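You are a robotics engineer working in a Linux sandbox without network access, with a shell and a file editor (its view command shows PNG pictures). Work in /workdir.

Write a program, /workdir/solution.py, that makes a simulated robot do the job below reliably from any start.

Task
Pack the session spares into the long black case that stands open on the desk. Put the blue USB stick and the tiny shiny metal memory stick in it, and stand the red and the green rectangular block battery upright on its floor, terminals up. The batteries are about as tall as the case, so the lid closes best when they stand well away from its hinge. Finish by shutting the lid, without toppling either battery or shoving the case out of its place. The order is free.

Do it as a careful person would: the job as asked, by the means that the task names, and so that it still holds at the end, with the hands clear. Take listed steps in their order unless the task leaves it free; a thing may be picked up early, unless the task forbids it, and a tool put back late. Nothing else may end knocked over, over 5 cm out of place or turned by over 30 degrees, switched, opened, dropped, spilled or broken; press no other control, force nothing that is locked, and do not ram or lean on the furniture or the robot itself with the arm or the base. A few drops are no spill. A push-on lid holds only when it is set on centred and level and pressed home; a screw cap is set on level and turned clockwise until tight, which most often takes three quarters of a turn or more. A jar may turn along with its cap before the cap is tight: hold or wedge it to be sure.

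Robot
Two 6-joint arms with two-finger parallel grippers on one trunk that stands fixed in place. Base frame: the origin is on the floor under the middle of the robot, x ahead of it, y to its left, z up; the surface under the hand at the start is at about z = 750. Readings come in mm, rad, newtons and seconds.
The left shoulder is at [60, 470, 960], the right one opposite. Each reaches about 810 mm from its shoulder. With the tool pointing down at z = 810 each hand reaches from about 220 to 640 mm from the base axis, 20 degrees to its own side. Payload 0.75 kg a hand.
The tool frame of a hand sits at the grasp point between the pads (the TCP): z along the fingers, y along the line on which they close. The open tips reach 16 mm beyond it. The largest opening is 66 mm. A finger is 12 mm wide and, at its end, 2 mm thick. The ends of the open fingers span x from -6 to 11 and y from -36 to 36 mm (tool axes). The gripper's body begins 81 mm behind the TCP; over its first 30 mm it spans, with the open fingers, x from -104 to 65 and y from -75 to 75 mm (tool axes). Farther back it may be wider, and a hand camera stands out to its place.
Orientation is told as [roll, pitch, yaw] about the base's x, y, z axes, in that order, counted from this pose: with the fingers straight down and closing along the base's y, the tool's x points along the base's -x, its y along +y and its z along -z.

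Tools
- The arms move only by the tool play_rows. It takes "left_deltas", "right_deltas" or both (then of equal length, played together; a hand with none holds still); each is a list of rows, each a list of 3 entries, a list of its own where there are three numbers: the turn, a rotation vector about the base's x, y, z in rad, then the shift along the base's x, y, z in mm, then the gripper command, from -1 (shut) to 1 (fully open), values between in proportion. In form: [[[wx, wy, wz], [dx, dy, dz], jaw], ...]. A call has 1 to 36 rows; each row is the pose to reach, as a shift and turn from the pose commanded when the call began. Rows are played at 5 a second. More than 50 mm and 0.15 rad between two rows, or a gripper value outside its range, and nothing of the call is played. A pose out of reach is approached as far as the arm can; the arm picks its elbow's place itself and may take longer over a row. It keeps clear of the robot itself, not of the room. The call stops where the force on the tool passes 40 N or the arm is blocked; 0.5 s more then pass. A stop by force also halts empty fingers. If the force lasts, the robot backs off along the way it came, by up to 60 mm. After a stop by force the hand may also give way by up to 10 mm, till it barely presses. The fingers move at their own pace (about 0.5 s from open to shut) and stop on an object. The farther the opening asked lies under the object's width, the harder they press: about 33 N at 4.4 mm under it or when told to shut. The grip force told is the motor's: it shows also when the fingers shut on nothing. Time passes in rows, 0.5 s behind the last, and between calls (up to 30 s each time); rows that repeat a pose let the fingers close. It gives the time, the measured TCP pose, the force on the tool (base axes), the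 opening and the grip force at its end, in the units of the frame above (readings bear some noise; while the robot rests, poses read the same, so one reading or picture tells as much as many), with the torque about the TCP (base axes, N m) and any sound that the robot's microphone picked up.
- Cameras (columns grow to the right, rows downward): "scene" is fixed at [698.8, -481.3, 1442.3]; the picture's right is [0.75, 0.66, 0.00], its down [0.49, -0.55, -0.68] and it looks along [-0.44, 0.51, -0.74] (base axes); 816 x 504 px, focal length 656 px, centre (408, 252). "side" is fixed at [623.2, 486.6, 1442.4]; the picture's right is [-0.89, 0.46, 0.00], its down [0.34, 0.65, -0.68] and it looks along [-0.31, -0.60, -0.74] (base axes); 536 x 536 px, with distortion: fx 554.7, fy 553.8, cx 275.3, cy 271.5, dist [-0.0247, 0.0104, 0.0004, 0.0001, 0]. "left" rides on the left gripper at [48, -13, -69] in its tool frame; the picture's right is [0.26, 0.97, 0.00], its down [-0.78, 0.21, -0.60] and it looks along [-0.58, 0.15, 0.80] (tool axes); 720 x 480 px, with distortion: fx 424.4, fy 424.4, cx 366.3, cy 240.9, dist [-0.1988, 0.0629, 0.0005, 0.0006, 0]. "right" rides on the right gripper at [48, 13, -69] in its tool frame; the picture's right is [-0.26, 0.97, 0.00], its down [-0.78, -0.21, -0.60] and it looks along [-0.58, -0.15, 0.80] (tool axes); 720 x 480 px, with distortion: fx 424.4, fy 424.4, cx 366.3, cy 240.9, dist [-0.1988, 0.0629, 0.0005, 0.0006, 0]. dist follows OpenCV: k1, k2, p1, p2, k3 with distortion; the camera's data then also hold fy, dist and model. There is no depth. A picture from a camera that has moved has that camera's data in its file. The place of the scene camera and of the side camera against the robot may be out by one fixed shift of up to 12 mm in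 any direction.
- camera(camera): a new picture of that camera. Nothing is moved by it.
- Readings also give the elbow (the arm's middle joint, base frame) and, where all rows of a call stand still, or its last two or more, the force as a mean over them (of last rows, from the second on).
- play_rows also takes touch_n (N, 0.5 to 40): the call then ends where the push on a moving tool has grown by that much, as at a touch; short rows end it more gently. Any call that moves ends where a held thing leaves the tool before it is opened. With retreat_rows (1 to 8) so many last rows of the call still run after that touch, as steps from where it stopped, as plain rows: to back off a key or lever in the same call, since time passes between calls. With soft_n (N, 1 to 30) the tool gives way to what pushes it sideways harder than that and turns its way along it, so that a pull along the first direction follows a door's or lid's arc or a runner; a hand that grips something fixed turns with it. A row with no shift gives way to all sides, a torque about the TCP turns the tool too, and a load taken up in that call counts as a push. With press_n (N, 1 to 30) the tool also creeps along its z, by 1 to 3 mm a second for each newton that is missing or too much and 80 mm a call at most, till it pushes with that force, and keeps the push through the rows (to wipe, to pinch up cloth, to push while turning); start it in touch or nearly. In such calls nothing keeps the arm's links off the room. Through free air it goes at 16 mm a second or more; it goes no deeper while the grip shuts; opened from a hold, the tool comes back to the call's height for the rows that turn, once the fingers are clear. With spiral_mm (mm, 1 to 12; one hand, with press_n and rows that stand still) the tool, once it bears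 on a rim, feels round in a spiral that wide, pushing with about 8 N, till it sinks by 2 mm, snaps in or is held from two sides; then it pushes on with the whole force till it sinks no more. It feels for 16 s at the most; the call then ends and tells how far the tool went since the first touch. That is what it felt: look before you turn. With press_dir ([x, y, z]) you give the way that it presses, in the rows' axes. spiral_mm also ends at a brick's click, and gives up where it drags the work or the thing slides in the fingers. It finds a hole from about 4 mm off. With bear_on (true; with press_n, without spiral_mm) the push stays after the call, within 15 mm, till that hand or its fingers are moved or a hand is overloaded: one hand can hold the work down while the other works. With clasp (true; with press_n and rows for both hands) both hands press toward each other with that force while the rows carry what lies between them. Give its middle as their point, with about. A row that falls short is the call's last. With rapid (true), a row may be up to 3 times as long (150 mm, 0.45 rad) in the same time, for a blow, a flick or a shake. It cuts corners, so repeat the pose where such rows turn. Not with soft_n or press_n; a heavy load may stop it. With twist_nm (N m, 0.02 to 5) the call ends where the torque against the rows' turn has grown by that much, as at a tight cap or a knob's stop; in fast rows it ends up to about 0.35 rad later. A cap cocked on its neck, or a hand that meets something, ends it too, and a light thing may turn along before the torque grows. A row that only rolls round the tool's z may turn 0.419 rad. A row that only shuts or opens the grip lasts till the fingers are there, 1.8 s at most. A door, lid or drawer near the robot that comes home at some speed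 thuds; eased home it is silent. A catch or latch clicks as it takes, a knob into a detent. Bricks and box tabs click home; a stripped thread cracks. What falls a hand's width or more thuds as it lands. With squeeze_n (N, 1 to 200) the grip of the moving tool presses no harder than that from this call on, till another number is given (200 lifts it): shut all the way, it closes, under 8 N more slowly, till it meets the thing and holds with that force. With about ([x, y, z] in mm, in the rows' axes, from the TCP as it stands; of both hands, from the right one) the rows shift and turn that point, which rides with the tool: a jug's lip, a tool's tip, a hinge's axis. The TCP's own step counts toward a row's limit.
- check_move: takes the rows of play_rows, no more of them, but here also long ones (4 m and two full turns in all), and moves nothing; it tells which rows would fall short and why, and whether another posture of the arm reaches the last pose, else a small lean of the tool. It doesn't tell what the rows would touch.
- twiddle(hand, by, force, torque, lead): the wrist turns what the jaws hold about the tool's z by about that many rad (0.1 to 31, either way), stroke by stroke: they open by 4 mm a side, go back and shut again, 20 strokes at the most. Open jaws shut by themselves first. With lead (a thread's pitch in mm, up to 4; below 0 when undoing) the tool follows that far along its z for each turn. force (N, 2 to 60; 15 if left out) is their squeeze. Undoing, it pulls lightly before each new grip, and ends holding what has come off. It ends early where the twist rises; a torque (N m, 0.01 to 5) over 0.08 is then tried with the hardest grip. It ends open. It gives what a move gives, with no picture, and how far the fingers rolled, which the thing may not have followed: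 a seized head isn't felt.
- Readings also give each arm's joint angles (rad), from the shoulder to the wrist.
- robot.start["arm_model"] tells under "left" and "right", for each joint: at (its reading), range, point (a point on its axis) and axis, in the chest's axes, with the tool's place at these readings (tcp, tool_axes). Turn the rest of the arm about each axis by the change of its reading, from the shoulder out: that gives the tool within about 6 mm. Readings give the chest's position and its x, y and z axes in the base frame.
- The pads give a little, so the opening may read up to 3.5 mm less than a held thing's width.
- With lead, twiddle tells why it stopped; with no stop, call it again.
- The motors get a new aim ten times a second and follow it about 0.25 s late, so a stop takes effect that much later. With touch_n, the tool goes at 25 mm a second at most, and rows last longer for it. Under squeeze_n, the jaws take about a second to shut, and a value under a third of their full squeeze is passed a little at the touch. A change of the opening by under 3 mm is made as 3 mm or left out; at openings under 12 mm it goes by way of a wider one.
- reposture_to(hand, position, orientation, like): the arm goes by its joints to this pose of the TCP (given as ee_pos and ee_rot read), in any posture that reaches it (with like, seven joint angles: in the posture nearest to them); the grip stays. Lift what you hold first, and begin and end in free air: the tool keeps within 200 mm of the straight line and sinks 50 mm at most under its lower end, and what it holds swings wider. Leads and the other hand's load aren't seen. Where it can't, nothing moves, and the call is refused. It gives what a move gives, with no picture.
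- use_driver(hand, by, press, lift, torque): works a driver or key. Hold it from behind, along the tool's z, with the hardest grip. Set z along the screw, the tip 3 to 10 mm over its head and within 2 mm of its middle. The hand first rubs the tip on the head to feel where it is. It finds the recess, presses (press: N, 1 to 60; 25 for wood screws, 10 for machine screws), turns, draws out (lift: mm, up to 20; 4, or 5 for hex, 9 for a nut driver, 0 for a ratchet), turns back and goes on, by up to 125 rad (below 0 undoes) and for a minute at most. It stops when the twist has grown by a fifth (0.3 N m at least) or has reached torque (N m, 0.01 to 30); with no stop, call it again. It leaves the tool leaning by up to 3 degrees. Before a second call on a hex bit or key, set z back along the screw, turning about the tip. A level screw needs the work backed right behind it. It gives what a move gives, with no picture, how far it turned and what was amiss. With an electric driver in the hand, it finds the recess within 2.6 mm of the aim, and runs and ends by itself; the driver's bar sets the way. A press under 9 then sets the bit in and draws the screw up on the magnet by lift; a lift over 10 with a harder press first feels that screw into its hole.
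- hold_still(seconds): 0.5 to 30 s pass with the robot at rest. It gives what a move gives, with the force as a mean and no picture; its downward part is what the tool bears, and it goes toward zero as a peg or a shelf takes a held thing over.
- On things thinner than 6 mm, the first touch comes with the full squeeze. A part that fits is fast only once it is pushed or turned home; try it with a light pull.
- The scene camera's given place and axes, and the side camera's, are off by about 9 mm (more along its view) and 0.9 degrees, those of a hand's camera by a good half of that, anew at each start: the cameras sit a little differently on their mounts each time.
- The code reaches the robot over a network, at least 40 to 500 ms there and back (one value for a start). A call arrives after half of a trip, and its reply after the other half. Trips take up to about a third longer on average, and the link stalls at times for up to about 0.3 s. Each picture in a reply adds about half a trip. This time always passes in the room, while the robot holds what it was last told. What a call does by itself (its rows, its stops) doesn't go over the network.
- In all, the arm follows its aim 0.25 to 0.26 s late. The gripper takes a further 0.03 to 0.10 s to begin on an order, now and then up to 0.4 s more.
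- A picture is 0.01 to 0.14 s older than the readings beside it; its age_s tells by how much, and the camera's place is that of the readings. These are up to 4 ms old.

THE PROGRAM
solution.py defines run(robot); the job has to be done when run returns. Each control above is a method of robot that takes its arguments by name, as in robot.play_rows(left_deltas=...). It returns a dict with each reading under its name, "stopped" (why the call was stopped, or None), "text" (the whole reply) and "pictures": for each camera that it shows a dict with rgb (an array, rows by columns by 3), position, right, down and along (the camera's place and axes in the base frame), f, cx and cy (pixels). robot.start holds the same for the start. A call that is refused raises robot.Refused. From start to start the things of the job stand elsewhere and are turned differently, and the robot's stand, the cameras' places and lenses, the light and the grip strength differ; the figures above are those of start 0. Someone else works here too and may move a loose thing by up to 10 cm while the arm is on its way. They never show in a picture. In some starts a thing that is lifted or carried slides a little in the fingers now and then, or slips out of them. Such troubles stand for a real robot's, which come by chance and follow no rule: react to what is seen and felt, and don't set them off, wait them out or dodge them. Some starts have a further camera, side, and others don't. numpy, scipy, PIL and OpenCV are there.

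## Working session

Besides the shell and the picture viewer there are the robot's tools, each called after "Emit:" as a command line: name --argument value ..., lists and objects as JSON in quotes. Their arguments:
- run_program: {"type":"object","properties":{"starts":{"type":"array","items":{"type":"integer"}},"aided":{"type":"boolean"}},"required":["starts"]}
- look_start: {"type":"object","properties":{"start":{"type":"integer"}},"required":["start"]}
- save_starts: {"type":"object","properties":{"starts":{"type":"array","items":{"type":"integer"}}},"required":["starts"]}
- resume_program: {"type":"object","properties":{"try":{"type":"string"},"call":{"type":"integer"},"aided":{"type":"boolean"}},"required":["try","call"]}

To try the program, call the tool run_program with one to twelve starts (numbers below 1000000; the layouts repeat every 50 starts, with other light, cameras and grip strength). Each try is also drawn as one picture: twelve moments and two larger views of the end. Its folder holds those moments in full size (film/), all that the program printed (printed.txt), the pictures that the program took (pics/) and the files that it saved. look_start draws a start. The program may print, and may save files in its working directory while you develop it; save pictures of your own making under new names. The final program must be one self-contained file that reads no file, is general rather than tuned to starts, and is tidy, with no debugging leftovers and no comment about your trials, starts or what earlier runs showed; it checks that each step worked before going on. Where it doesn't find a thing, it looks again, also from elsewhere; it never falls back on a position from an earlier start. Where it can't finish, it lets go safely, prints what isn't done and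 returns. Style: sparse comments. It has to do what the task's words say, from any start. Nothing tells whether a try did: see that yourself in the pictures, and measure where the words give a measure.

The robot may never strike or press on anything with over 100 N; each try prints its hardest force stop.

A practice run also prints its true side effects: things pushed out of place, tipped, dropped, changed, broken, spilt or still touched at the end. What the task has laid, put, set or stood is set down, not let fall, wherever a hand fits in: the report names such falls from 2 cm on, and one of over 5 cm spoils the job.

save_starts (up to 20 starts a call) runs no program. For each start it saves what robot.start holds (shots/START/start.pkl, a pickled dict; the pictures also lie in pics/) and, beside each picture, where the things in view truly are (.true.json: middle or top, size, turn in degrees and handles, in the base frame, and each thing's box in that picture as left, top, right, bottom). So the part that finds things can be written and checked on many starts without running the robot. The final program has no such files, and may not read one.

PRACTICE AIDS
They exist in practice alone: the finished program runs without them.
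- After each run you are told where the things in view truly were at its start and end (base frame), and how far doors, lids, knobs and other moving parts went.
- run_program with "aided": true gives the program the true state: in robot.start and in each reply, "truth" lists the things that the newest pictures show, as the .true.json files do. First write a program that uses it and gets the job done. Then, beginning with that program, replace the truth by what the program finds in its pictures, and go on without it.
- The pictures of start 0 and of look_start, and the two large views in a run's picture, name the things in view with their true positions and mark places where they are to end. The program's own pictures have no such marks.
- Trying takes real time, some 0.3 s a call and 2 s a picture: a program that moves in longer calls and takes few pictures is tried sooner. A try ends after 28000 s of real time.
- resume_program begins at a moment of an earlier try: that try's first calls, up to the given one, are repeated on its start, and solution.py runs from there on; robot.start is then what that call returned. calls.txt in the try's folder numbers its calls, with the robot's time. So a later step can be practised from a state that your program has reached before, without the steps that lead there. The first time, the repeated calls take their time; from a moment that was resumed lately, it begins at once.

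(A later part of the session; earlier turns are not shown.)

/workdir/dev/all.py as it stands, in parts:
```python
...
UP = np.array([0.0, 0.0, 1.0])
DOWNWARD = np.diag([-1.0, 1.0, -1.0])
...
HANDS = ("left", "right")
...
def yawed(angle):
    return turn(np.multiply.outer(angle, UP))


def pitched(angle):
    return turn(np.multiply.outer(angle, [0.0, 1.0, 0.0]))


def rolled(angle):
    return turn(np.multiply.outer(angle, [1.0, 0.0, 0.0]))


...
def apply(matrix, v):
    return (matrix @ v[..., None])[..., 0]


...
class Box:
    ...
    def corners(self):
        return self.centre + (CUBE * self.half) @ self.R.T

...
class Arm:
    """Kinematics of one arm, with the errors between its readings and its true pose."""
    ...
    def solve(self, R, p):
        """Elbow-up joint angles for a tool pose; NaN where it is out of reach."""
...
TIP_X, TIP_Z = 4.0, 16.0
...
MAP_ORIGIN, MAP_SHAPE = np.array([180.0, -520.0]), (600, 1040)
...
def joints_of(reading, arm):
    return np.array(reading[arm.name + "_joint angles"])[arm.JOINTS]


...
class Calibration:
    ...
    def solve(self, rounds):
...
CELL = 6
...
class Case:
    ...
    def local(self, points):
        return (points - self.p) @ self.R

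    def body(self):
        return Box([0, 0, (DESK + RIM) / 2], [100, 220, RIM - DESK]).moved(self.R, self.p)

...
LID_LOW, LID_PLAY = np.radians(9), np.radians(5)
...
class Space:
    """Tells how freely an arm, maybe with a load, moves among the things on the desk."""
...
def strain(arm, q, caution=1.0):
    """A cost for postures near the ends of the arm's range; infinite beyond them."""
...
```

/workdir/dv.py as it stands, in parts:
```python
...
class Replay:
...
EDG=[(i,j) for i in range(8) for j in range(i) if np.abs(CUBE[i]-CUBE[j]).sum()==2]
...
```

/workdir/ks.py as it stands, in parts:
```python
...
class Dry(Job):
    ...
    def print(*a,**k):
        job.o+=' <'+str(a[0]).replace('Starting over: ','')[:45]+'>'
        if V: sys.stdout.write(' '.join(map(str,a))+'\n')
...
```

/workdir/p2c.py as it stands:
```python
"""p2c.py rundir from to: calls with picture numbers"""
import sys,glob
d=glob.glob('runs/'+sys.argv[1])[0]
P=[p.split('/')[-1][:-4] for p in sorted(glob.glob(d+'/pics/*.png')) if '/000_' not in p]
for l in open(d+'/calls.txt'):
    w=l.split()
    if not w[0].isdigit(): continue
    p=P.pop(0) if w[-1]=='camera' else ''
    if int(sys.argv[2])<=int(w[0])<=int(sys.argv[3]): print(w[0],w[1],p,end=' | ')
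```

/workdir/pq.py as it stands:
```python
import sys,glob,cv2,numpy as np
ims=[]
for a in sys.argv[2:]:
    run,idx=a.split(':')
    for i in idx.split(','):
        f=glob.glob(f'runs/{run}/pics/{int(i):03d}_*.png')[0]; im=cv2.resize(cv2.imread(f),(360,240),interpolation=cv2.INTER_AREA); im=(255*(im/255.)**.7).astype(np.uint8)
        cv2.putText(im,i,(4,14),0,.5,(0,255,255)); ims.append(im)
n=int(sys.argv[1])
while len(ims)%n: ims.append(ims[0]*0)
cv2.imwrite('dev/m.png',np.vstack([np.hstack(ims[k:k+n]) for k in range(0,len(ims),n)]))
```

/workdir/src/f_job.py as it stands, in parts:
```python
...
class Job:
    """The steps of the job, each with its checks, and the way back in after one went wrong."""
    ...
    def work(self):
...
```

```bash
cd /workdir && grep -v "watch\|terminals\|shows" runs/048_start402/out.txt | cut -c1-200 | head -60;  grep -v "watch\|terminals\|shows" runs/048_start412/out.txt | cut -c1-200 | grep -B8 -A4 TROUBLE
```

```text
 17  16s case [432.7 -47.5   0.5 115. ] 18.49
 17  16s find the red battery ((0.86 [463.2 121.8 774. ]) (0.21 [469.8 113.8 759. ]))
 17  16s find the green battery ((0.75 [590.   93.8 774. ]) (0.24 [760.2 213.5 763. ]))
 17  16s find the USB stick ((0.77 [ 402.8 -368.   754.5]) (0.24 [647.5 225.  754.5]))
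 17  16s find the memory stick ((0.71 [ 527.2 -110.8  752.5]) (0.70 [ 527.8 -110.5  752.5]))
 17  16s choose the USB stick True 1.00 ((1.10 0.12 right False))
 18  44s      T usb s [ -27. -319.  754.] 1.00 0 true-est 
 18  44s      T memor [ 95. -64. 752.] -121.00 0 true-est 
 18  44s      T block [ 33. 169. 774.] 111.00 0 true-est 
 18  44s      T block [160. 140. 774.] 30.00 0 true-est 
 18  44s      T (microphone case lid 115.00)
 18  44s      T (430.00 -50.00 776.00 -90.00)
 19  44s confirm the USB stick 0.95 0.90
 22  47s confirm the USB stick 0.95 0.00
 24  50s at grasp [-1.2 -0.2 -1.1] 0.02 34.00
 25  52s      T usb s [ -27. -320.  754.] 1.00 0 true-est 
 25  52s gap 17.00 18.00
 26  55s      T usb s [ -20. -320.  819.] 1.00 0 true-est [ 4.4 -0.6 -0.1]
 27  63s      T usb s [ -8. -52. 839.] 180.00 0 true-est [-6.5 -1.6  0.2]
 30  66s      T usb s [ -6. -50. 760.] 179.00 0 true-est [-6.2 -1.4  0.5]
 30  66s down [0.4 1.4 0.1] (2.90 3.80 6.00) 0.98 17.00
 31  70s      T usb s [ -6. -50. 759.] 180.00 0 true-est [-6.1 -0.5 -0. ]
 31  70s put [ -0.2 -50.  759.5]
 33  77s drag ()
 33  77s drag ()
 33  77s choose the memory stick True 1.00 ()
 33  77s choose the memory stick True 0.40 ()
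 33  77s choose the memory stick False 1.00 ()
 33  77s choose the memory stick False 0.40 ()
 33  77s TROUBLE the memory stick is out of reach
 50 101s case [432.7 -48.2   1.  115. ] 17.96
 50 101s find the red battery ((0.82 [463.2 121.8 774. ]) (0.31 [470.5 114.  763. ]))
 50 101s find the green battery ((0.71 [590.5  94.  774. ]) (0.24 [761.  216.8 759. ]))
 50 101s find the memory stick ((0.75 [ 527.8 -110.   752.5]) (0.73 [ 527.8 -110.5  752.5]))
 50 101s choose the memory stick True 1.00 ()
 50 101s choose the memory stick True 0.40 ()
 50 101s choose the memory stick False 1.00 ()
 50 101s choose the memory stick False 0.40 ()
 50 101s TROUBLE the memory stick is out of reach
 67 128s case [432.7 -47.5   0.8 115. ] 18.06
 67 128s find the red battery ((0.82 [463.2 121.8 774. ]) (0.22 [469.8 114.5 759. ]))
 67 128s find the green battery ((0.70 [590.5  94.  774. ]) (0.20 [760.  217.2 759. ]))
 67 128s find the memory stick ((0.74 [ 527.8 -109.8  752.5]) (0.73 [ 528.  -109.8  752.5]))
 67 128s choose the red battery True 1.00 ((4.36 0.87 left False))
 69 141s confirm the red battery 0.88 0.90
 72 146s confirm the red battery 0.86 0.25
 74 150s at grasp [ 1.3 -0.  -0.1] 0.48 34.00
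 75 152s      T block [ 32. 169. 774.] 108.00 0 true-est 
 75 152s gap 16.50 18.00
 76 155s      T block [ 24. 189. 831.] 108.00 0 true-est [-0.1 -0.8 -0.4]
 77 159s      T block [ -9.  29. 860.] -180.00 2 true-est [ 0.5 -0.2 -2.5]
 78 160s      T block [-12.  30. 853.] -180.00 2 true-est [ 0.3 -0.  -3.1]
 79 161s      T block [ -8.  30. 857.] -180.00 2 true-est [-0.8 -1.  -3.5]
 80 162s      T block [-10.  29. 855.] -180.00 2 true-est [ 0.3 -0.6 -2.8]
 83 165s      T block [ -9.  29. 780.] 180.00 2 true-est [ 0.8  0.4 -2.6]
 84 166s      T block [ -8.  28. 779.] 180.00 0 true-est [ 0.2  0.  -3.2]
 84 166s down [ 1.7 -2.   3.3] (-6.40 9.90 11.60) 3.38 16.50
 85 168s put [-10.   30.1 779. ]
 86 171s      T block [ -8.  28. 779.] 179.00 0 true-est 
 89 180s inspect the red battery 1.02 [ -7.5  28.6 779. ] -0.72
 81 199s confirm the green battery 0.83 0.50
 82 202s at grasp [ 0.4 -0.4 -0.5] 0.36 34.00
 83 204s      T block [ 42. 196. 774.] -171.00 0 true-est 
 83 204s gap 16.40 18.00
 84 207s      T block [ 23. 197. 822.] -171.00 13 true-est [ 0.2  2.7 -6.3]
 85 212s      T block [ -6.  79. 861.] 90.00 14 true-est [ 1.2  1.3 -6.2]
 86 213s   !! stopped in row 3 (left hand): the force on the tool passed its limit at 40 N (the readings are from after the stop); the commanded pose is now the measured one None
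 86 213s      T block [-11.  84. 842.] 90.00 12 true-est [ 0.7  2.5 -6.1]
 86 213s TROUBLE stopped in row 3 (left hand): the force on the tool passed its limit at 40 N (the readings are from after the stop); the commanded pose is now the measured one
 87 216s      T block [ -8.  91. 901.] 90.00 13 true-est [-0.4  1.7 -6.1]
 88 221s      T block [ 13. 233. 855.] -161.00 13 true-est [-0.4  2.7 -6.2]
 89 222s      T block [ 14. 232. 854.] -160.00 13 true-est [-0.6  1.3 -5.4]
 90 223s      T block [ 15. 231. 853.] -161.00 13 true-est [-0.1  2.3 -6.1]
--
121 284s confirm the green battery 0.83 0.56
125 289s at grasp [-0.7  2.2 -1.3] 0.23 34.00
126 291s      T block [ 25. 233. 775.] -161.00 1 true-est 
126 291s gap 16.40 18.00
127 294s      T block [ 12. 226. 836.] -162.00 0 true-est [3.2 2.4 0.5]
128 299s      T block [ -7.  81. 868.] 89.00 1 true-est [1.2 1.5 0.9]
129 301s   !! stopped in row 3 (left hand): the force on the tool passed its limit at 40 N (the readings are from after the stop); the commanded pose is now the measured one None
129 301s      T block [ -9.  82. 849.] 89.00 0 true-est [1.5 2.4 0.6]
129 301s TROUBLE stopped in row 3 (left hand): the force on the tool passed its limit at 40 N (the readings are from after the stop); the commanded pose is now the measured one
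130 304s      T block [ -7.  90. 908.] 89.00 1 true-est [1.  1.8 1. ]
131 308s      T block [ 19. 231. 859.] -161.00 3 true-est [ 2.8  2.  -1.4]
132 310s      T block [ 18. 232. 857.] -161.00 3 true-est [ 3.3  1.7 -2.2]
133 313s      T block [ 19. 232. 778.] -161.00 3 true-est [ 3.6  1.2 -0.6]
```

```bash
cd /workdir && cat dv.py; cat src/a_geom.py | sed -n 1,200p
```

```text
import glob,pickle,time,json,sys,os
src=''.join(open(f).read() for f in sorted(glob.glob('/workdir/src/[a-y]_*.py')))
open('/workdir/dev/all.py','w').write(src)
exec(compile(src,'/workdir/dev/all.py','exec'))
np.set_printoptions(precision=2,suppress=True,linewidth=200)
def load_log(run):
    L=[]
    with open(f'/workdir/runs/{run}/log2.pkl','rb') as f:
        while 1:
            try: n,kw,r=pickle.load(f)
            except EOFError: break
            if r.get('pictures'): r['pictures']={c:dict(p,rgb=cv2.imdecode(p['rgb'],1)) for c,p in r['pictures'].items()}
            L.append((n,kw,r))
    return L
class End(BaseException): pass
class Replay:
    class Refused(Exception): pass
    def __init__(s,run,stop=None): s.L=load_log(run); s.start=s.L[0][2]; s.n=0; s.stop=stop
    def __getattr__(s,name):
        if name.startswith('_'): raise AttributeError(name)
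        def call(**kw):
            s.n+=1
            if s.n>=len(s.L) or s.n==s.stop or s.L[s.n][0]!=name or kw.get('camera')!=s.L[s.n][1].get('camera'): raise End(s.n)
            return s.L[s.n][2]
        return call
def truth_of(layout):
    T={}
    for f in glob.glob(f'/workdir/shots/{layout%50}/pics/*.true.json'):
        for t in json.load(open(f))['things']: T[(t['name'],tuple(t.get('centre',t.get('top'))))]=t
    return list(T.values())
RUNS=sorted(r.split('/')[-2] for r in glob.glob('/workdir/runs/00[89]_*/log2.pkl'))
def surveyed(run):
    f=f'/workdir/dev/rig_{run}.pkl'
    if os.path.exists(f): return pickle.load(open(f,'rb'))
    rig=Rig(Replay(run)); rig.survey(); rig.robot=None; pickle.dump(rig,open(f,'wb')); return rig
def show(ims,n,name='m'):
    ims=[np.dstack([i]*3) if i.ndim==2 else i[...,::-1] for i in ims]
    ims=[np.clip(i,0,255).astype(np.uint8) for i in ims]
    while len(ims)%n: ims.append(ims[0]*0)
    cv2.imwrite(f'/workdir/dev/{name}.png',np.vstack([np.hstack(ims[k:k+n]) for k in range(0,len(ims),n)]))
def tbox(t,shrink=0): return np.array(t['centre'])+(CUBE*(np.array(t['size'])/2-shrink))@yawed(np.radians(t['yaw'])).T
def named(layout):
    T={}
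    bats=[]
    for t in truth_of(layout):
        if t['name']=='block battery': bats.append(t)
        else: T[t['name']]=t
    T['bats']=bats
    return T
_s=surveyed
def surveyed(run):
    rig=_s(run)
    for v in rig.calibration.views: v.sort_colours()
    return rig
EDG=[(i,j) for i in range(8) for j in range(i) if np.abs(CUBE[i]-CUBE[j]).sum()==2]
def draw(v,boxes,im=None,col=(0,255,255),k=1):
    im=(v.rgb if im is None else im).copy()
    for b in boxes:
        c=b.corners()
        for i,j in EDG: cv2.polylines(im,[np.round((v.project(np.linspace(c[i],c[j],12))+.5)*k*8-4).astype(np.int32)],False,col,1,cv2.LINE_AA,3)
    return im
def crop(v,p,rad,size,boxes=(),paint=None,gamma=.6):
    u=v.project(np.array(p,float)); r=max(8,rad*v.focal[0]/np.linalg.norm(p-v.t)); k=size/2/r
    im=(255*(v.rgb/255.)**gamma).astype(np.uint8) if paint is None else np.dstack([v.paints[paint]]*3)
    im=cv2.warpAffine(im,np.array([[k,0,size/2-k*u[0]],[0,k,size/2-k*u[1]]]),(size,size))
    for b in boxes:
        c=b.corners()
        for i,j in EDG: cv2.polylines(im,[np.round(np.clip((v.project(np.linspace(c[i],c[j],12))-u)*k+size/2,-3e3,3e3)*8).astype(np.int32)],False,(0,255,255),1,cv2.LINE_AA,3)
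    return im
def true_scene(l):
    global _RIG
    if '_RIG' not in globals(): _RIG=_s('009_start1')
    T=named(l); sc=Scene(_RIG); c=T['microphone case']['centre']; sc.case=Case([c[0],c[1],0,LID_OPEN])
    for th,t in zip(sc.things,T['bats']+[T['usb stick'],T['memory stick']]): th.box=Box(t['centre'],th.size,yawed(np.radians(t['yaw'])))
    F=np.zeros((30,100,173),bool); x,y=np.meshgrid(np.arange(100)*6+183,np.arange(173)*6-517,indexing='ij')
    F[:19]|=np.hypot(x-c[0]-235,y-c[1]-185)<26; F[:2]|=x>c[0]+196
    sc.clutter=CELL*(ndimage.distance_transform_edt(~F)-.5); return sc
def say(*a): print(*a)
def replayed(run,stop):
    """run the run's own solution offline up to a call; returns its namespace and job"""
    s=open(f'/workdir/runs/{run}/solution.py').read().split('import pickle,traceback')[0]
    G={'say':lambda *a:None,'__name__':'sol'}; exec(compile(s,f'/workdir/runs/{run}/solution.py','exec'),G)
    job=G['Job'](Replay(run,stop))
    try: job.work()
    except End as e: print('ended at',e)
    return G,job
def revive(x):
    if isinstance(x,tuple) and len(x)==2 and isinstance(x[0],str):
        o=object.__new__({'V':View}.get(x[0]) or globals()[x[0]]); o.__dict__.update(revive(x[1]))
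        if x[0]=='V': o.sort_colours()
        return o
    if isinstance(x,list): return [revive(y) for y in x]
    if isinstance(x,dict): return {k:revive(y) for k,y in x.items()}
    return x
def dataset(kind,pat='*'):
    for f in sorted(glob.glob(f'/workdir/dev/ds/{pat}.pkl')):
        for d in pickle.load(open(f,'rb')):
            if d['kind']==kind: yield f.split('/')[-1][:-4].replace('_start','s')[1:],revive(d)
def true_local(d,name,near):
    c=[t for t in d['truth'] if t['name']=='microphone case']
    if not c: return None
    c=c[0]; T=[dict(t,local=(np.array(t['centre'])-np.r_[c['centre'][:2],0])@yawed(np.radians(c['yaw']+90))) for t in d['truth'] if t['name']==name]
    return min(T,key=lambda t:np.linalg.norm(t['local']-near)) if T else None
"""Pack two sticks and two block batteries into the open case and shut its lid."""
import heapq
from itertools import islice, product

import cv2
import numpy as np
from scipy import ndimage
from scipy.sparse.csgraph import dijkstra
from scipy.spatial.transform import Rotation

DESK = 750.0
UP = np.array([0.0, 0.0, 1.0])
DOWNWARD = np.diag([-1.0, 1.0, -1.0])
CUBE = np.array([[a, b, c] for a in (-1, 1) for b in (-1, 1) for c in (-1, 1)], float)
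HANDS = ("left", "right")
WIDEST = 66.0


def turn(vector):
    return Rotation.from_rotvec(vector).as_matrix()


def turn_of(matrix):
    return Rotation.from_matrix(matrix).as_rotvec()


def yawed(angle):
    return turn(np.multiply.outer(angle, UP))


def pitched(angle):
    return turn(np.multiply.outer(angle, [0.0, 1.0, 0.0]))


def rolled(angle):
    return turn(np.multiply.outer(angle, [1.0, 0.0, 0.0]))


def combinations(*choices):
    return np.array(np.meshgrid(*choices), float).reshape(len(choices), -1)


def aimed(yaw, roll=0.0, pitch=0.0):
    """Tool attitude from angles in degrees, counted from fingers straight down."""
    return turn(np.radians([roll, pitch, 0.0])) @ yawed(np.radians(yaw)) @ DOWNWARD


def unit(v):
    return v / (np.linalg.norm(v, axis=-1, keepdims=True) + 1e-12)


def dot(a, b):
    return (a * b).sum(-1)


def apply(matrix, v):
    return (matrix @ v[..., None])[..., 0]


def skew(v):
    return np.cross(np.eye(3), v[..., None, :])


def proper(matrix):
    u, _, vt = np.linalg.svd(matrix)
    return u @ vt


def blur(image, sigma):
    return cv2.GaussianBlur(image, (0, 0), sigma)


def disk(radius):
    return cv2.getStructuringElement(cv2.MORPH_ELLIPSE, (2 * radius + 1, 2 * radius + 1))


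def ramp(value, low, high):
    return np.clip((value - low) / (high - low), 0, 1)


class Box:
    """A solid block; its turn and centre may be stacks of several poses."""

    def __init__(self, centre, size, R=np.eye(3)):
        self.centre, self.half, self.R = np.asarray(centre, float), np.asarray(size, float) / 2, R

    def moved(self, R, p):
        return Box(apply(R, self.centre) + p, 2 * self.half, R @ self.R)

    def flipped(self):
        return Box(self.centre, 2 * self.half, self.R * [-1, 1, -1])

    def grown(self, by):
        return Box(self.centre, 2 * (self.half + by), self.R)

    def corners(self):
        return self.centre + (CUBE * self.half) @ self.R.T

    def surface(self, step):
        grid = np.meshgrid(*[np.linspace(-1, 1, int(2 * half / step) + 2) for half in self.half])
        grid = np.stack(grid, -1).reshape(-1, 3)
        return self.centre + (grid[np.abs(grid).max(1) == 1] * self.half) @ self.R.T

    def distance(self, columns):
        """Distances of points, given as three rows of coordinates; 0 inside."""
        beyond = np.abs(self.R.T.astype(np.float32) @ columns - np.float32(self.centre @ self.R)[:, None])
        beyond = np.maximum(beyond - np.float32(self.half)[:, None], 0) ** 2
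        return np.sqrt(beyond[0] + beyond[1] + beyond[2])

    def entry(self, origin, rays):
        """How far along each ray it is first met."""
        start, along = (origin - self.centre) @ self.R, rays @ self.R + 1e-9
        near = ((-np.sign(along) * self.half - start) / along).max(-1)
        far = ((np.sign(along) * self.half - start) / along).min(-1)
        return np.where((near < far) & (far > 0), near, 1e4)


class Trouble(Exception):
    """A step did not go as planned."""


class Arm:
    """Kinematics of one arm, with the errors between its readings and its true pose."""

    JOINTS = [0, 1, 3, 4, 5, 6]
    SAGGING = [1, 2, 3, 4]

    def __init__(self, name, start):
        model = start["arm_model"][name]
        chest = np.array(start["chest position"])
        self.name = name
        self.side = 1 if name == "left" else -1
        self.at = np.array(model["at"])[self.JOINTS]
        self.range = np.array(model["range"])[self.JOINTS]
        self.axes = unit(np.array(model["axis"])[self.JOINTS])
        self.points = np.array(model["point"])[self.JOINTS] + chest
        self.tcp = np.array(model["tcp"]) + chest
        self.attitude = proper(np.array(model["tool_axes"]).T)
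        self.shoulder, elbow, wrist = self.points[[1, 2, 4]]
        self.lengths = np.linalg.norm([elbow - self.shoulder, wrist - elbow, self.tcp - wrist], axis=1)
        self.signs = np.sign([self.axes[0, 2], 1, 1, self.axes[3] @ (wrist - elbow), 1,
                              self.axes[5] @ self.attitude[:, 2]])
        self.zero = np.zeros(6)
        self.zero = self.at - self.solve(self.attitude, self.tcp)
        # joint offsets, sag under gravity, turn and shift of the camera on its mount
        self.errors = np.zeros(16)

    def chain(self, q):
        """Tool pose, joint axes and points on them, for joint angles q."""
        R = np.broadcast_to(np.eye(3), q.shape[:-1] + (3, 3))
        t = np.zeros(q.shape[:-1] + (3,))
        axes, points = [], []
        for k, (axis, point) in enumerate(zip(self.axes, self.points)):
            axes.append(R @ axis)
            points.append(R @ point + t)
            R = R @ turn(np.multiply.outer(q[..., k] - self.at[k], axis))
            t = points[-1] - R @ point
        return R @ self.attitude, R @ self.tcp + t, np.stack(axes, -2), np.stack(points, -2)

    def solve(self, R, p):
        """Elbow-up joint angles for a tool pose; NaN where it is out of reach."""
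        upper, fore, hand = self.lengths
        z = R[..., 2]
        wrist = p - hand * z - self.shoulder
        azimuth = np.arctan2(wrist[..., 1], wrist[..., 0])
        span = np.linalg.norm(wrist, axis=-1)
        with np.errstate(invalid="ignore"):
            opening = np.arccos((upper ** 2 + span ** 2 - fore ** 2) / (2 * upper * span))
            lean = np.arccos(wrist[..., 2] / span) - opening
            bend = np.arccos((span ** 2 - upper ** 2 - fore ** 2) / (2 * upper * fore))
        c, s, slope = np.cos(azimuth), np.sin(azimuth), lean + bend
        forearm = np.stack([c * np.sin(slope), s * np.sin(slope), np.cos(slope)], -1)
        level = np.stack([-s, c, 0 * c], -1)
        hinge = unit(np.cross(forearm, z))
        roll = np.arctan2(dot(np.cross(level, hinge), forearm), dot(level, hinge))
        pitch = np.arccos(np.clip(dot(forearm, z), -1, 1))
        spin = np.arctan2(dot(np.cross(hinge, R[..., 1]), z), dot(hinge, R[..., 1]))
        return np.stack([azimuth, lean, bend, roll, pitch, spin], -1) * self.signs + self.zero

    def moments(self, q):
        R, p, axes, points = self.chain(q)
        weight = p - R @ [25.0, 0.0, 110.0]
        return dot(np.cross(weight[..., None, :] - points, -UP), axes) / 300

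    def offsets(self, q):
        sag = np.zeros(6)
        sag[self.SAGGING] = self.errors[6:10]
        return self.errors[:6] + sag * self.moments(q)

    def true_pose(self, R, p, q):
        """Where something on the hand truly is that is read at (R, p) with joint angles q."""
        read_R, read_p = self.chain(q)[:2]
        true_R, true_p = self.chain(q + self.offsets(q))[:2]
        change = true_R @ read_R.T
        return change @ R, change @ (p - read_p) + true_p
```

```bash
cd /workdir && python p2c.py 047_start442 17 125; echo; echo; python p2c.py 047_start411 17 166; sed -n 1,40p src/b_view.py
```

```text
17 17.5 019_side | 18 46.0  | 19 46.0 022_right | 20 48.0  | 21 48.0 024_right | 22 55.9  | 23 60.5  | 24 60.6 028_left | 25 65.5  | 26 71.7  | 27 71.8 033_right | 28 78.4  | 29 83.0  | 30 83.1 037_left | 31 88.1  | 32 92.1  | 33 92.2 041_right | 34 100.4  | 35 103.8  | 36 103.9 045_left | 37 107.2  | 38 107.3 048_left | 39 113.0  | 40 115.8  | 41 115.9 052_right | 42 118.6  | 43 118.7 054_right | 44 128.6  | 45 132.6  | 46 132.7 058_right | 47 134.9  | 48 136.5  | 49 136.6 062_right | 50 138.8  | 51 140.0  | 52 141.0  | 53 142.0  | 54 143.8  | 55 146.8  | 56 150.7  | 57 151.7  | 58 151.9 073_scene | 59 152.1 074_side | 60 155.2  | 61 157.3  | 62 160.2  | 63 165.4  | 64 174.3  | 65 174.4 082_right | 66 179.2  | 67 180.8  | 68 180.9 085_right | 69 183.3  | 70 184.4  | 71 185.4  | 72 186.4  | 73 187.4  | 74 188.4  | 75 189.4  | 76 191.9  | 77 194.9  | 78 199.8  | 79 201.0  | 80 206.6  | 81 209.0  | 82 209.1 102_left | 83 209.7 103_right | 84 213.7  | 85 213.9 105_left | 86 214.4 106_right | 87 216.8  | 88 216.9 108_left | 89 217.4 109_right | 90 221.0  | 91 221.1 112_left | 92 221.7 113_right | 93 226.3  | 94 226.4 115_left | 95 227.1 116_right | 96 227.5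 117_scene | 97 227.7 118_side | 98 240.8  | 99 240.8 121_right | 100 242.9  | 101 243.0 123_right | 102 246.8  | 103 246.9 125_right | 104 255.1  | 105 257.7  | 106 257.8 129_left | 107 258.4 130_right | 108 262.4  | 109 262.5 132_left | 110 263.1 133_right | 111 265.6  | 112 265.7 135_left | 113 266.3 136_right | 114 269.8  | 115 269.9 139_left | 116 270.6 140_right | 117 275.3  | 118 275.4 142_left | 119 276.0 143_right | 120 276.6 144_scene | 121 276.8 145_side | 122 288.9  | 123 289.1 147_right | 124 291.2  | 125 291.3 150_right | 

17 20.9 020_side | 18 49.9  | 19 50.1 023_right | 20 52.5  | 21 54.1  | 22 54.2 026_right | 23 56.9  | 24 57.9  | 25 58.8  | 26 60.2  | 27 62.3  | 28 67.1  | 29 69.6  | 30 69.7 037_left | 31 70.3 038_right | 32 74.3  | 33 74.5 040_left | 34 75.0 041_right | 35 77.4  | 36 77.5 044_left | 37 78.1 045_right | 38 81.5  | 39 81.7 048_left | 40 82.3 049_right | 41 87.0  | 42 87.1 052_left | 43 87.7 053_right | 44 88.5 054_scene | 45 88.7 055_side | 46 101.2  | 47 101.4 058_right | 48 103.5  | 49 105.2  | 50 105.3 061_right | 51 107.7  | 52 108.8  | 53 110.0  | 54 111.1  | 55 113.3  | 56 116.4  | 57 124.4  | 58 128.7  | 59 129.7  | 60 131.0  | 61 132.1  | 62 132.2 077_scene | 63 132.5 078_side | 64 135.9  | 65 136.9  | 66 139.7  | 67 142.8  | 68 148.0  | 69 155.2  | 70 155.3 087_right | 71 160.5  | 72 162.2  | 73 162.3 091_right | 74 164.5  | 75 165.6  | 76 166.6  | 77 167.9  | 78 168.9  | 79 170.0  | 80 171.2  | 81 172.3  | 82 174.5  | 83 177.6  | 84 185.3  | 85 186.4  | 86 186.5 106_scene | 87 186.8 107_side | 88 190.2  | 89 192.1  | 90 194.9  | 91 200.6  | 92 207.1  | 93 207.2 114_left | 94 210.0  | 95 211.7  | 96 211.8 118_left | 97 214.3  | 98 216.4  | 99 219.4  | 100 223.4  | 101 224.4  | 102 224.6 125_scene | 103 224.8 126_side | 104 228.2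  | 105 231.0  | 106 233.8  | 107 237.5  | 108 242.8  | 109 244.0  | 110 244.2 134_left | 111 249.9  | 112 258.3  | 113 259.3  | 114 260.4  | 115 261.5  | 116 261.6 141_scene | 117 261.9 142_side | 118 264.0  | 119 271.9  | 120 275.6  | 121 279.3  | 122 279.4 148_left | 123 283.0  | 124 284.5  | 125 284.6 151_left | 126 287.3  | 127 289.2  | 128 292.2  | 129 294.5  | 130 302.5  | 131 306.7  | 132 309.8  | 133 315.9  | 134 318.6  | 135 319.6  | 136 320.7  | 137 321.7  | 138 321.9 166_scene | 139 322.1 167_side | 140 325.5  | 141 327.9  | 142 330.7  | 143 334.2  | 144 339.5  | 145 340.7  | 146 340.9 175_left | 147 342.6  | 148 342.7 177_left | 149 348.4  | 150 354.5  | 151 355.5  | 152 356.6  | 153 357.6  | 154 357.8 184_scene | 155 358.2 185_side | 156 360.4  | 157 368.3  | 158 371.9  | 159 375.0  | 160 378.4  | 161 380.1  | 162 383.8  | 163 383.9 194_left | 164 384.5 195_right | 165 385.2 196_scene | 166 385.5 197_side | 

# Finger sections, from the tip back: distance, least and most x, inner and outer face.
FINGER = np.array([[0, -1, 9, 0, 2], [30, -12, 16, 3, 15], [52, -22, 27, 5, 25], [66, -27, 35, 5, 27],
                   [76, -27, 35, 5, 27], [97, -17, 25, 5, 29]], float)
TIP_X, TIP_Z = 4.0, 16.0
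# rail, housing, camera and wrist of a gripper, in the tool frame
GRIPPER = [Box([0, 0, -94], [64, 150, 26]), Box([-68, 0, -105], [72, 44, 48]), Box([48, 0, -88], [34, 50, 40]),
           Box([0, 0, -165], [56, 56, 116])]
MAP_ORIGIN, MAP_SHAPE = np.array([180.0, -520.0]), (600, 1040)
COLOURS = ("red", "green", "blue")


def finger_points(gap, side, step=6.0):
    """Points along the edges of one finger, in the tool frame."""
    back = np.r_[np.arange(0, FINGER[-1, 0], step), FINGER[-1, 0]]
    x0, x1, y0, y1 = (np.interp(back, FINGER[:, 0], FINGER[:, k]) for k in range(1, 5))
    return np.vstack([np.c_[x, side * (gap / 2 + y), TIP_Z - back] for x in (x0, x1) for y in (y0, y1)])


def fingertip_outline(gap):
    """Points on the outline of both fingertips, and points just inside of each."""
    s = np.linspace(2, 28, 14)[:, None]
    points, inner = [], []
    for side in (-1, 1):
        mirror = np.array([1, side, 1])
        end = np.array([8.97, gap / 2, TIP_Z]) - np.linspace(2, 7.8, 7)[:, None] * [1, 0, 0]
        rear = np.array([-0.87, gap / 2, TIP_Z]) + s * [-0.36, 0.1, -1]
        front = np.array([8.97, gap / 2 + 2.03, TIP_Z]) + s * [0.2, 0.43, -1]
        for edge in (end, rear, front):
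            points.append(np.stack([edge, edge + unit(edge[1] - edge[0])], 1) * mirror)
            inner.append(np.tile(np.array([3, gap / 2 + 2, 4]) * mirror, (len(edge), 1)))
    return np.vstack(points), np.vstack(inner)


def sample(image, pixels, outside=0.0):
    """Bilinear values of an image at pixels of any shape."""
    flat = np.asarray(pixels, np.float32).reshape(-1, 2)
    padded = np.full((-len(flat) % 1024 + len(flat), 2), -9, np.float32)
    padded[:len(flat)] = flat
```

View /workdir/runs/047_start442/film.png

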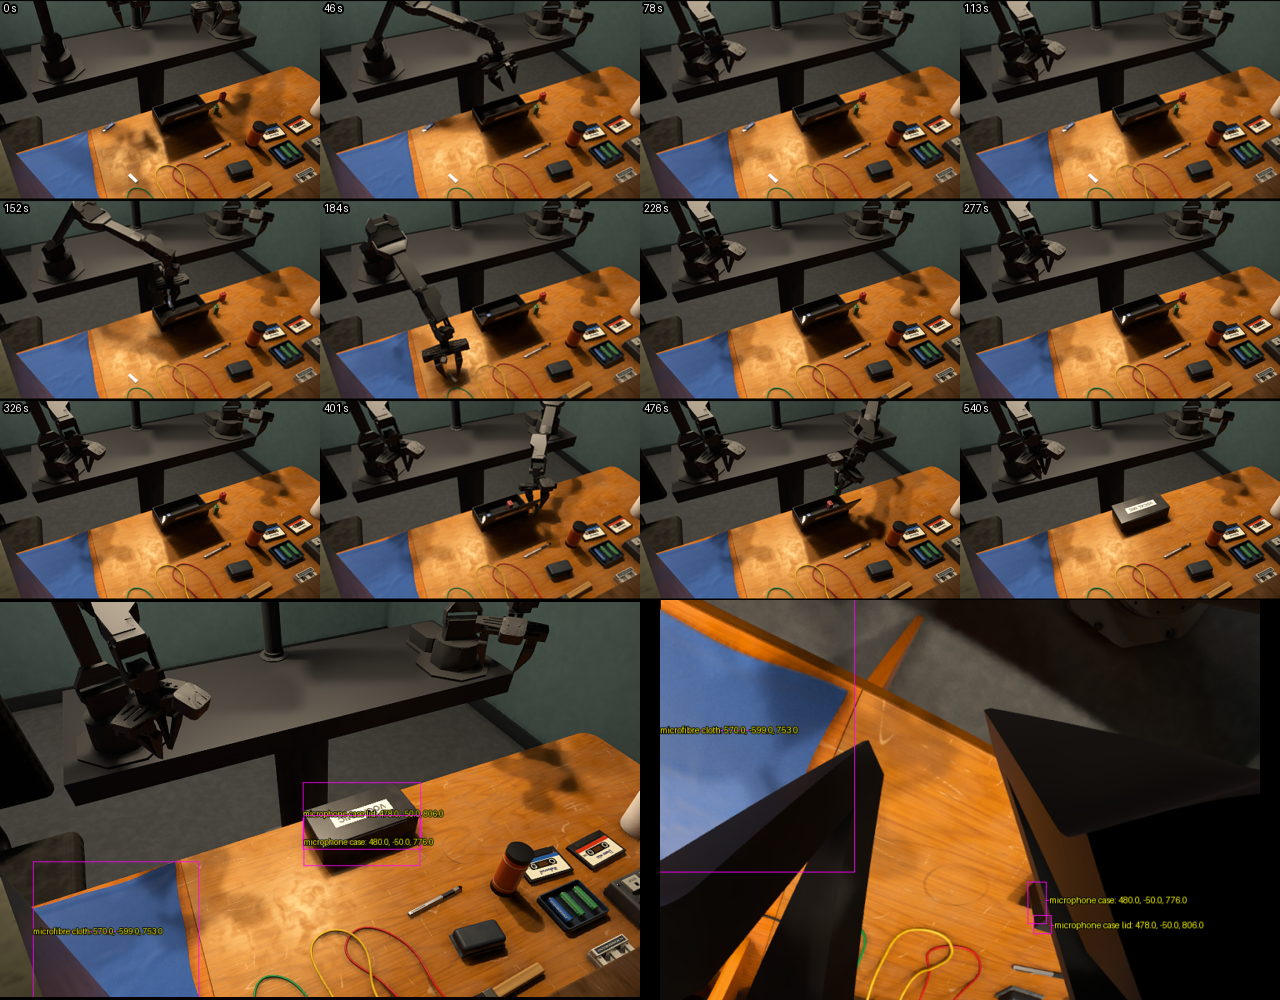

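```bash
cd /workdir && python pq.py 3 047_start442:85,121,123,125,147,150 && cat > t37.py <<'E'
exec(open('dv.py').read())
rows=[]
for f in sorted(glob.glob('runs/04[468]*/log2.pkl'))+sorted(glob.glob('runs/03[0-9]*/log2.pkl'))[-25:]:
    fh=open(f,'rb'); arms=None
    while 1:
        try: n,kw,r=pickle.load(fh)
        except EOFError: break
        if arms is None: arms={h:Arm(h,r) for h in HANDS}; continue
        if n!='play_rows': continue
        for h,a in arms.items():
            if h+'_deltas' in kw:
                q=joints_of(r,a); bend,pitch=((q-a.zero)*a.signs)[[2,4]]; u,fo,_=a.lengths
                rows.append((np.sqrt(u*u+fo*fo+2*u*fo*np.cos(bend)),pitch,np.linalg.norm(r[h+'_contact_force']),bool(r['stopped']) and 'force' in r['stopped'],f))
print(a.lengths)
A=np.array([r[:4] for r in rows],float)
for lo,hi in ((0,450),(450,520),(520,550),(550,565),(565,572),(572,578),(578,583),(583,588),(588,620)):
    m=(A[:,0]>=lo)&(A[:,0]<hi)
    if m.any(): print(lo,hi,m.sum(),np.percentile(A[m,2],[50,90,99,100]),A[m,3].sum())
for r in rows:
    if r[3]: print(r)
E
python t37.py
```

```text
[305.89 300.01 199.71]
0 450 2286 [13.84 16.95 19.18 21.7 ] 0.0
450 520 1651 [16.12 20.37 22.91 26.91] 0.0
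520 550 1063 [17.96 23.51 26.59 30.09] 0.0
550 565 296 [14.84 27.24 30.94 32.  ] 0.0
565 572 83 [18.43 29.95 32.63 32.94] 0.0
572 578 36 [15.99 31.62 33.3  33.38] 0.0
578 583 24 [19.3  32.32 34.25 34.41] 0.0
583 588 37 [24.66 34.76 38.21 38.35] 2.0
588 620 4 [17.9  33.9  37.19 37.55] 0.0
(np.float64(584.3138719264053), np.float64(1.332731702719995), np.float64(20.422781397253413), True, 'runs/048_start412/log2.pkl')
(np.float64(584.3138719264053), np.float64(1.325731702719995), np.float64(20.596358901514606), True, 'runs/048_start412/log2.pkl')
```

View /workdir/dev/m.png

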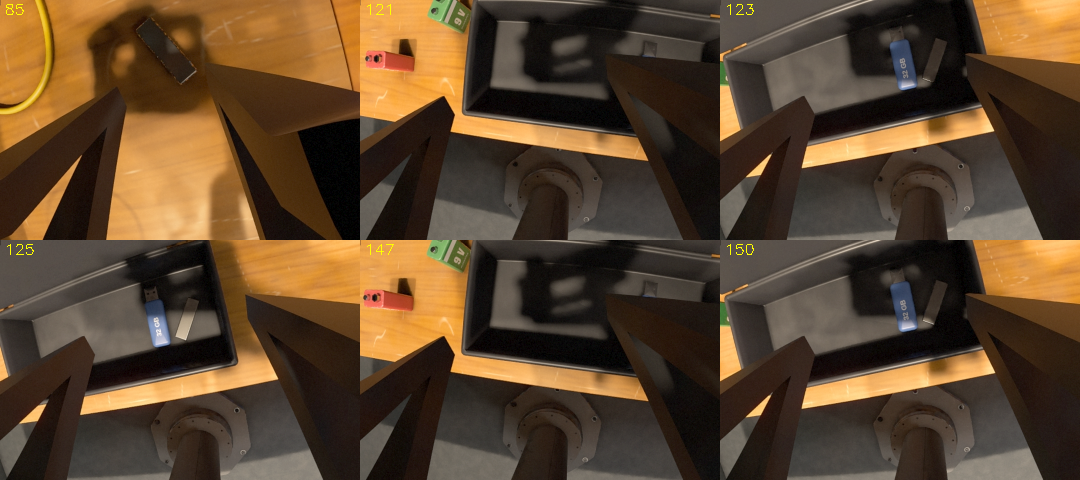

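```bash
cd /workdir && cat > t38.py <<'E'
exec(open('dv.py').read())
def say(*a): pass
job=Job(Replay('048_start402',34))
try: job.work()
except End as e: print('end',e)
sc=job.scene; sc.rig.robot=None
for v in sc.rig.calibration.views: pass
th=sc.things[3]; print(th.box.centre, sc.case.numbers, sc.case.local(th.box.centre))
sc.rig.calibration=None
pickle.dump(sc,open('dev/sc402.pkl','wb'))
for a in job.arms: print(a.name,a.errors[:10]*57.3,a.shoulder)
E
OMP_NUM_THREADS=1 python t38.py; OMP_NUM_THREADS=1 python ks.py plain 2 v | head -30
```

```text
Starting over: the memory stick is out of reach
end 34
[ 527.25 -110.75  752.5 ] [432.7  -47.5    0.01   2.01] [ 93.98 -64.1  752.5 ]
left [-2.04  0.04 -0.06  3.34  1.49  1.83 -0.04 -0.03 -0.23 -0.03] [ 60.1 470.  960.1]
right [ 0.64 -0.16  0.05 -0.06 -2.08 -1.6   0.12 -0.14 -0.09  0.  ] [  60.1 -470.   960.1]
   choose the USB stick True 1.0 [(np.float64(1.0966012042251263), np.float64(0.1198119554746077), 'right', False)]
   at grasp [-0.  0. -0.] 0.017777777777777778 34.0
   gap 18.0 18.0
   down [-0. -0. -1.] 0 0.9767952254489154 18.0
   put [ -0. -50. 760.]
   drag [(np.float64(3.9749147957734494), 'right', np.float64(0.15707963267948966))]
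   above [-0. -0.  6.] 0 [-0.  1. -1.]
   dragged [ 0.  0.  0.] 0
   choose the memory stick True 1.0 [(np.float64(2.6820527861794674), np.float64(0.14688718911266843), 'right', False)]
   at grasp [-0. -0. -0.] 0.017777777777777778 28.0
   gap 12.0 12.0
   down [-0. -0. -1.] 0 2.536242024928181 12.0
   put [ -0. -20. 758.]
   choose the red battery True 1.0 [(np.float64(4.386944744066165), np.float64(0.8685424557276211), 'left', False)]
   at grasp [-0. -0.  0.] 0.7483682465750588 39.993955096003944
   gap 18.0 18.0
   down [ 0.  0. -1.] 0 3.5056266186685474 18.0
   put [-10.  30. 779.]
   choose the green battery True 1.0 [(np.float64(8.419999309166847), np.float64(4.602294015666855), 'left', False), (np.float64(9.596484383818822), np.float64(4.652126874148005), 'left', True)]
   at grasp [-0. -0.  0.] 4.459027626813647 42.0
   gap 26.0 26.0
   down [-0. -0. -1.] 0 3.8114252053169437 26.0
   put [ -6.  70. 779.]
   ajar -2.739722685105221 0
   shows []
 2   [1.1]|Ur  0.0 t 6 h 2  -0,-50 [2.7]|mr  0.0 t 6 h 0  -0,-20 [4.4]|rl  0.7 t18 h19 -10, 30 [8.4]|gl  4.5 t36 h30  -6, 70 205s 16s
```

```bash
cd /workdir && cat > t39.py <<'E'
exec(open('dv.py').read())
def say(*a): pass
sc=pickle.load(open('dev/sc402.pkl','rb')); th=sc.things[3]; arm=sc.rig.arms['right']
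rng=np.random.default_rng(0); N=60000
yaw,tilt,roll=rng.uniform(0,360,N),rng.uniform(-80,80,N),rng.uniform(-70,70,N)
R=yawed(np.radians(yaw))@rolled(np.radians(roll))@pitched(np.radians(tilt))@DOWNWARD
ok=R[:,2,2]<-.25; R,yaw,tilt,roll=R[ok],yaw[ok],tilt[ok],roll[ok]
touch=np.c_[TIP_X-4*np.sign(R[:,2,0]),-2*np.sign(R[:,2,1]),TIP_Z+0*yaw]
top=th.box.centre+2.5*UP
q=arm.solve(R,top-apply(R,touch)); st=strain(arm,q); ok=np.isfinite(st); print(ok.sum())
R,yaw,tilt,roll,q,st=R[ok],yaw[ok],tilt[ok],roll[ok],q[ok],st[ok]
for lid in (None,LID_LOW):
  for sc.caution in (1,.4):
    room=Space(sc,arm,th,None,lid).room(q,0,True,True)
    print(lid,sc.caution,(room>0).sum())
    for i in np.argsort(-room)[:6]: print('  ',*np.round([room[i],st[i],yaw[i],tilt[i],roll[i]],1),R[i,:,2],R[i,:,0])
E
OMP_NUM_THREADS=1 python t39.py
```

```text
17851
None 1 0
   -2.2 0.8 98.0 -57.7 6.3 [-0.18  0.83 -0.53] [-0.02 -0.54 -0.84]
   -2.8 1.1 101.3 -58.5 4.6 [-0.21  0.83 -0.52] [ 0.04 -0.53 -0.85]
   -3.3 0.2 91.1 -54.2 3.8 [-0.05  0.81 -0.58] [-0.04 -0.59 -0.81]
   -4.2 1.0 101.4 -59.6 2.9 [-0.19  0.84 -0.51] [ 0.06 -0.5  -0.86]
   -4.5 0.0 6.6 -17.2 51.3 [ 0.21  0.77 -0.6 ] [-0.98  0.12 -0.18]
   -4.5 0.0 235.0 40.8 -32.7 [ 0.04  0.77 -0.64] [0.72 0.42 0.55]
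None 0.4 2
   0.9 0.8 98.0 -57.7 6.3 [-0.18  0.83 -0.53] [-0.02 -0.54 -0.84]
   0.7 1.1 101.3 -58.5 4.6 [-0.21  0.83 -0.52] [ 0.04 -0.53 -0.85]
   -0.5 0.2 91.1 -54.2 3.8 [-0.05  0.81 -0.58] [-0.04 -0.59 -0.81]
   -0.7 1.0 101.4 -59.6 2.9 [-0.19  0.84 -0.51] [ 0.06 -0.5  -0.86]
   -2.2 0.1 88.7 -54.7 3.3 [-0.01  0.82 -0.58] [-0.06 -0.58 -0.81]
   -2.2 0.4 94.7 -60.8 1.6 [-0.09  0.87 -0.49] [ 0.02 -0.49 -0.87]
0.15707963267948966 1 0
   -0.0 0.1 88.7 -54.7 3.3 [-0.01  0.82 -0.58] [-0.06 -0.58 -0.81]
   -0.0 0.2 91.1 -54.2 3.8 [-0.05  0.81 -0.58] [-0.04 -0.59 -0.81]
   -2.2 0.8 98.0 -57.7 6.3 [-0.18  0.83 -0.53] [-0.02 -0.54 -0.84]
   -2.8 1.1 101.3 -58.5 4.6 [-0.21  0.83 -0.52] [ 0.04 -0.53 -0.85]
   -3.9 0.1 87.6 -59.8 1.2 [ 0.03  0.86 -0.5 ] [-0.04 -0.5  -0.86]
   -4.2 1.0 101.4 -59.6 2.9 [-0.19  0.84 -0.51] [ 0.06 -0.5  -0.86]
0.15707963267948966 0.4 4
   0.9 0.2 91.1 -54.2 3.8 [-0.05  0.81 -0.58] [-0.04 -0.59 -0.81]
   0.9 0.1 88.7 -54.7 3.3 [-0.01  0.82 -0.58] [-0.06 -0.58 -0.81]
   0.9 0.8 98.0 -57.7 6.3 [-0.18  0.83 -0.53] [-0.02 -0.54 -0.84]
   0.7 1.1 101.3 -58.5 4.6 [-0.21  0.83 -0.52] [ 0.04 -0.53 -0.85]
   -0.4 0.1 87.6 -59.8 1.2 [ 0.03  0.86 -0.5 ] [-0.04 -0.5  -0.86]
   -0.7 1.0 101.4 -59.6 2.9 [-0.19  0.84 -0.51] [ 0.06 -0.5  -0.86]
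```

```bash
cd /workdir && cat > t40.py <<'E'
exec(open('dv.py').read())
sc=pickle.load(open('dev/sc402.pkl','rb'))
def hmap(sc):
    H=(sc.clutter<0).sum(0)*CELL
    im=cv2.applyColorMap(np.uint8(np.clip(H*2,0,255)),cv2.COLORMAP_JET); im[H==0]=255
    im=cv2.resize(im,None,fx=6,fy=6,interpolation=cv2.INTER_NEAREST)
    for b in [sc.case.body(),sc.case.lid()]+[t.box for t in sc.things if t.box]:
        c=(b.corners()[:,:2]-MAP_ORIGIN)[:,::-1]
        for i,j in EDG: cv2.line(im,tuple(np.int32(c[i])),tuple(np.int32(c[j])),(0,0,0))
    return im
cv2.imwrite('dev/m.png',hmap(sc))
E
python t40.py
```

```text
(no output)
```

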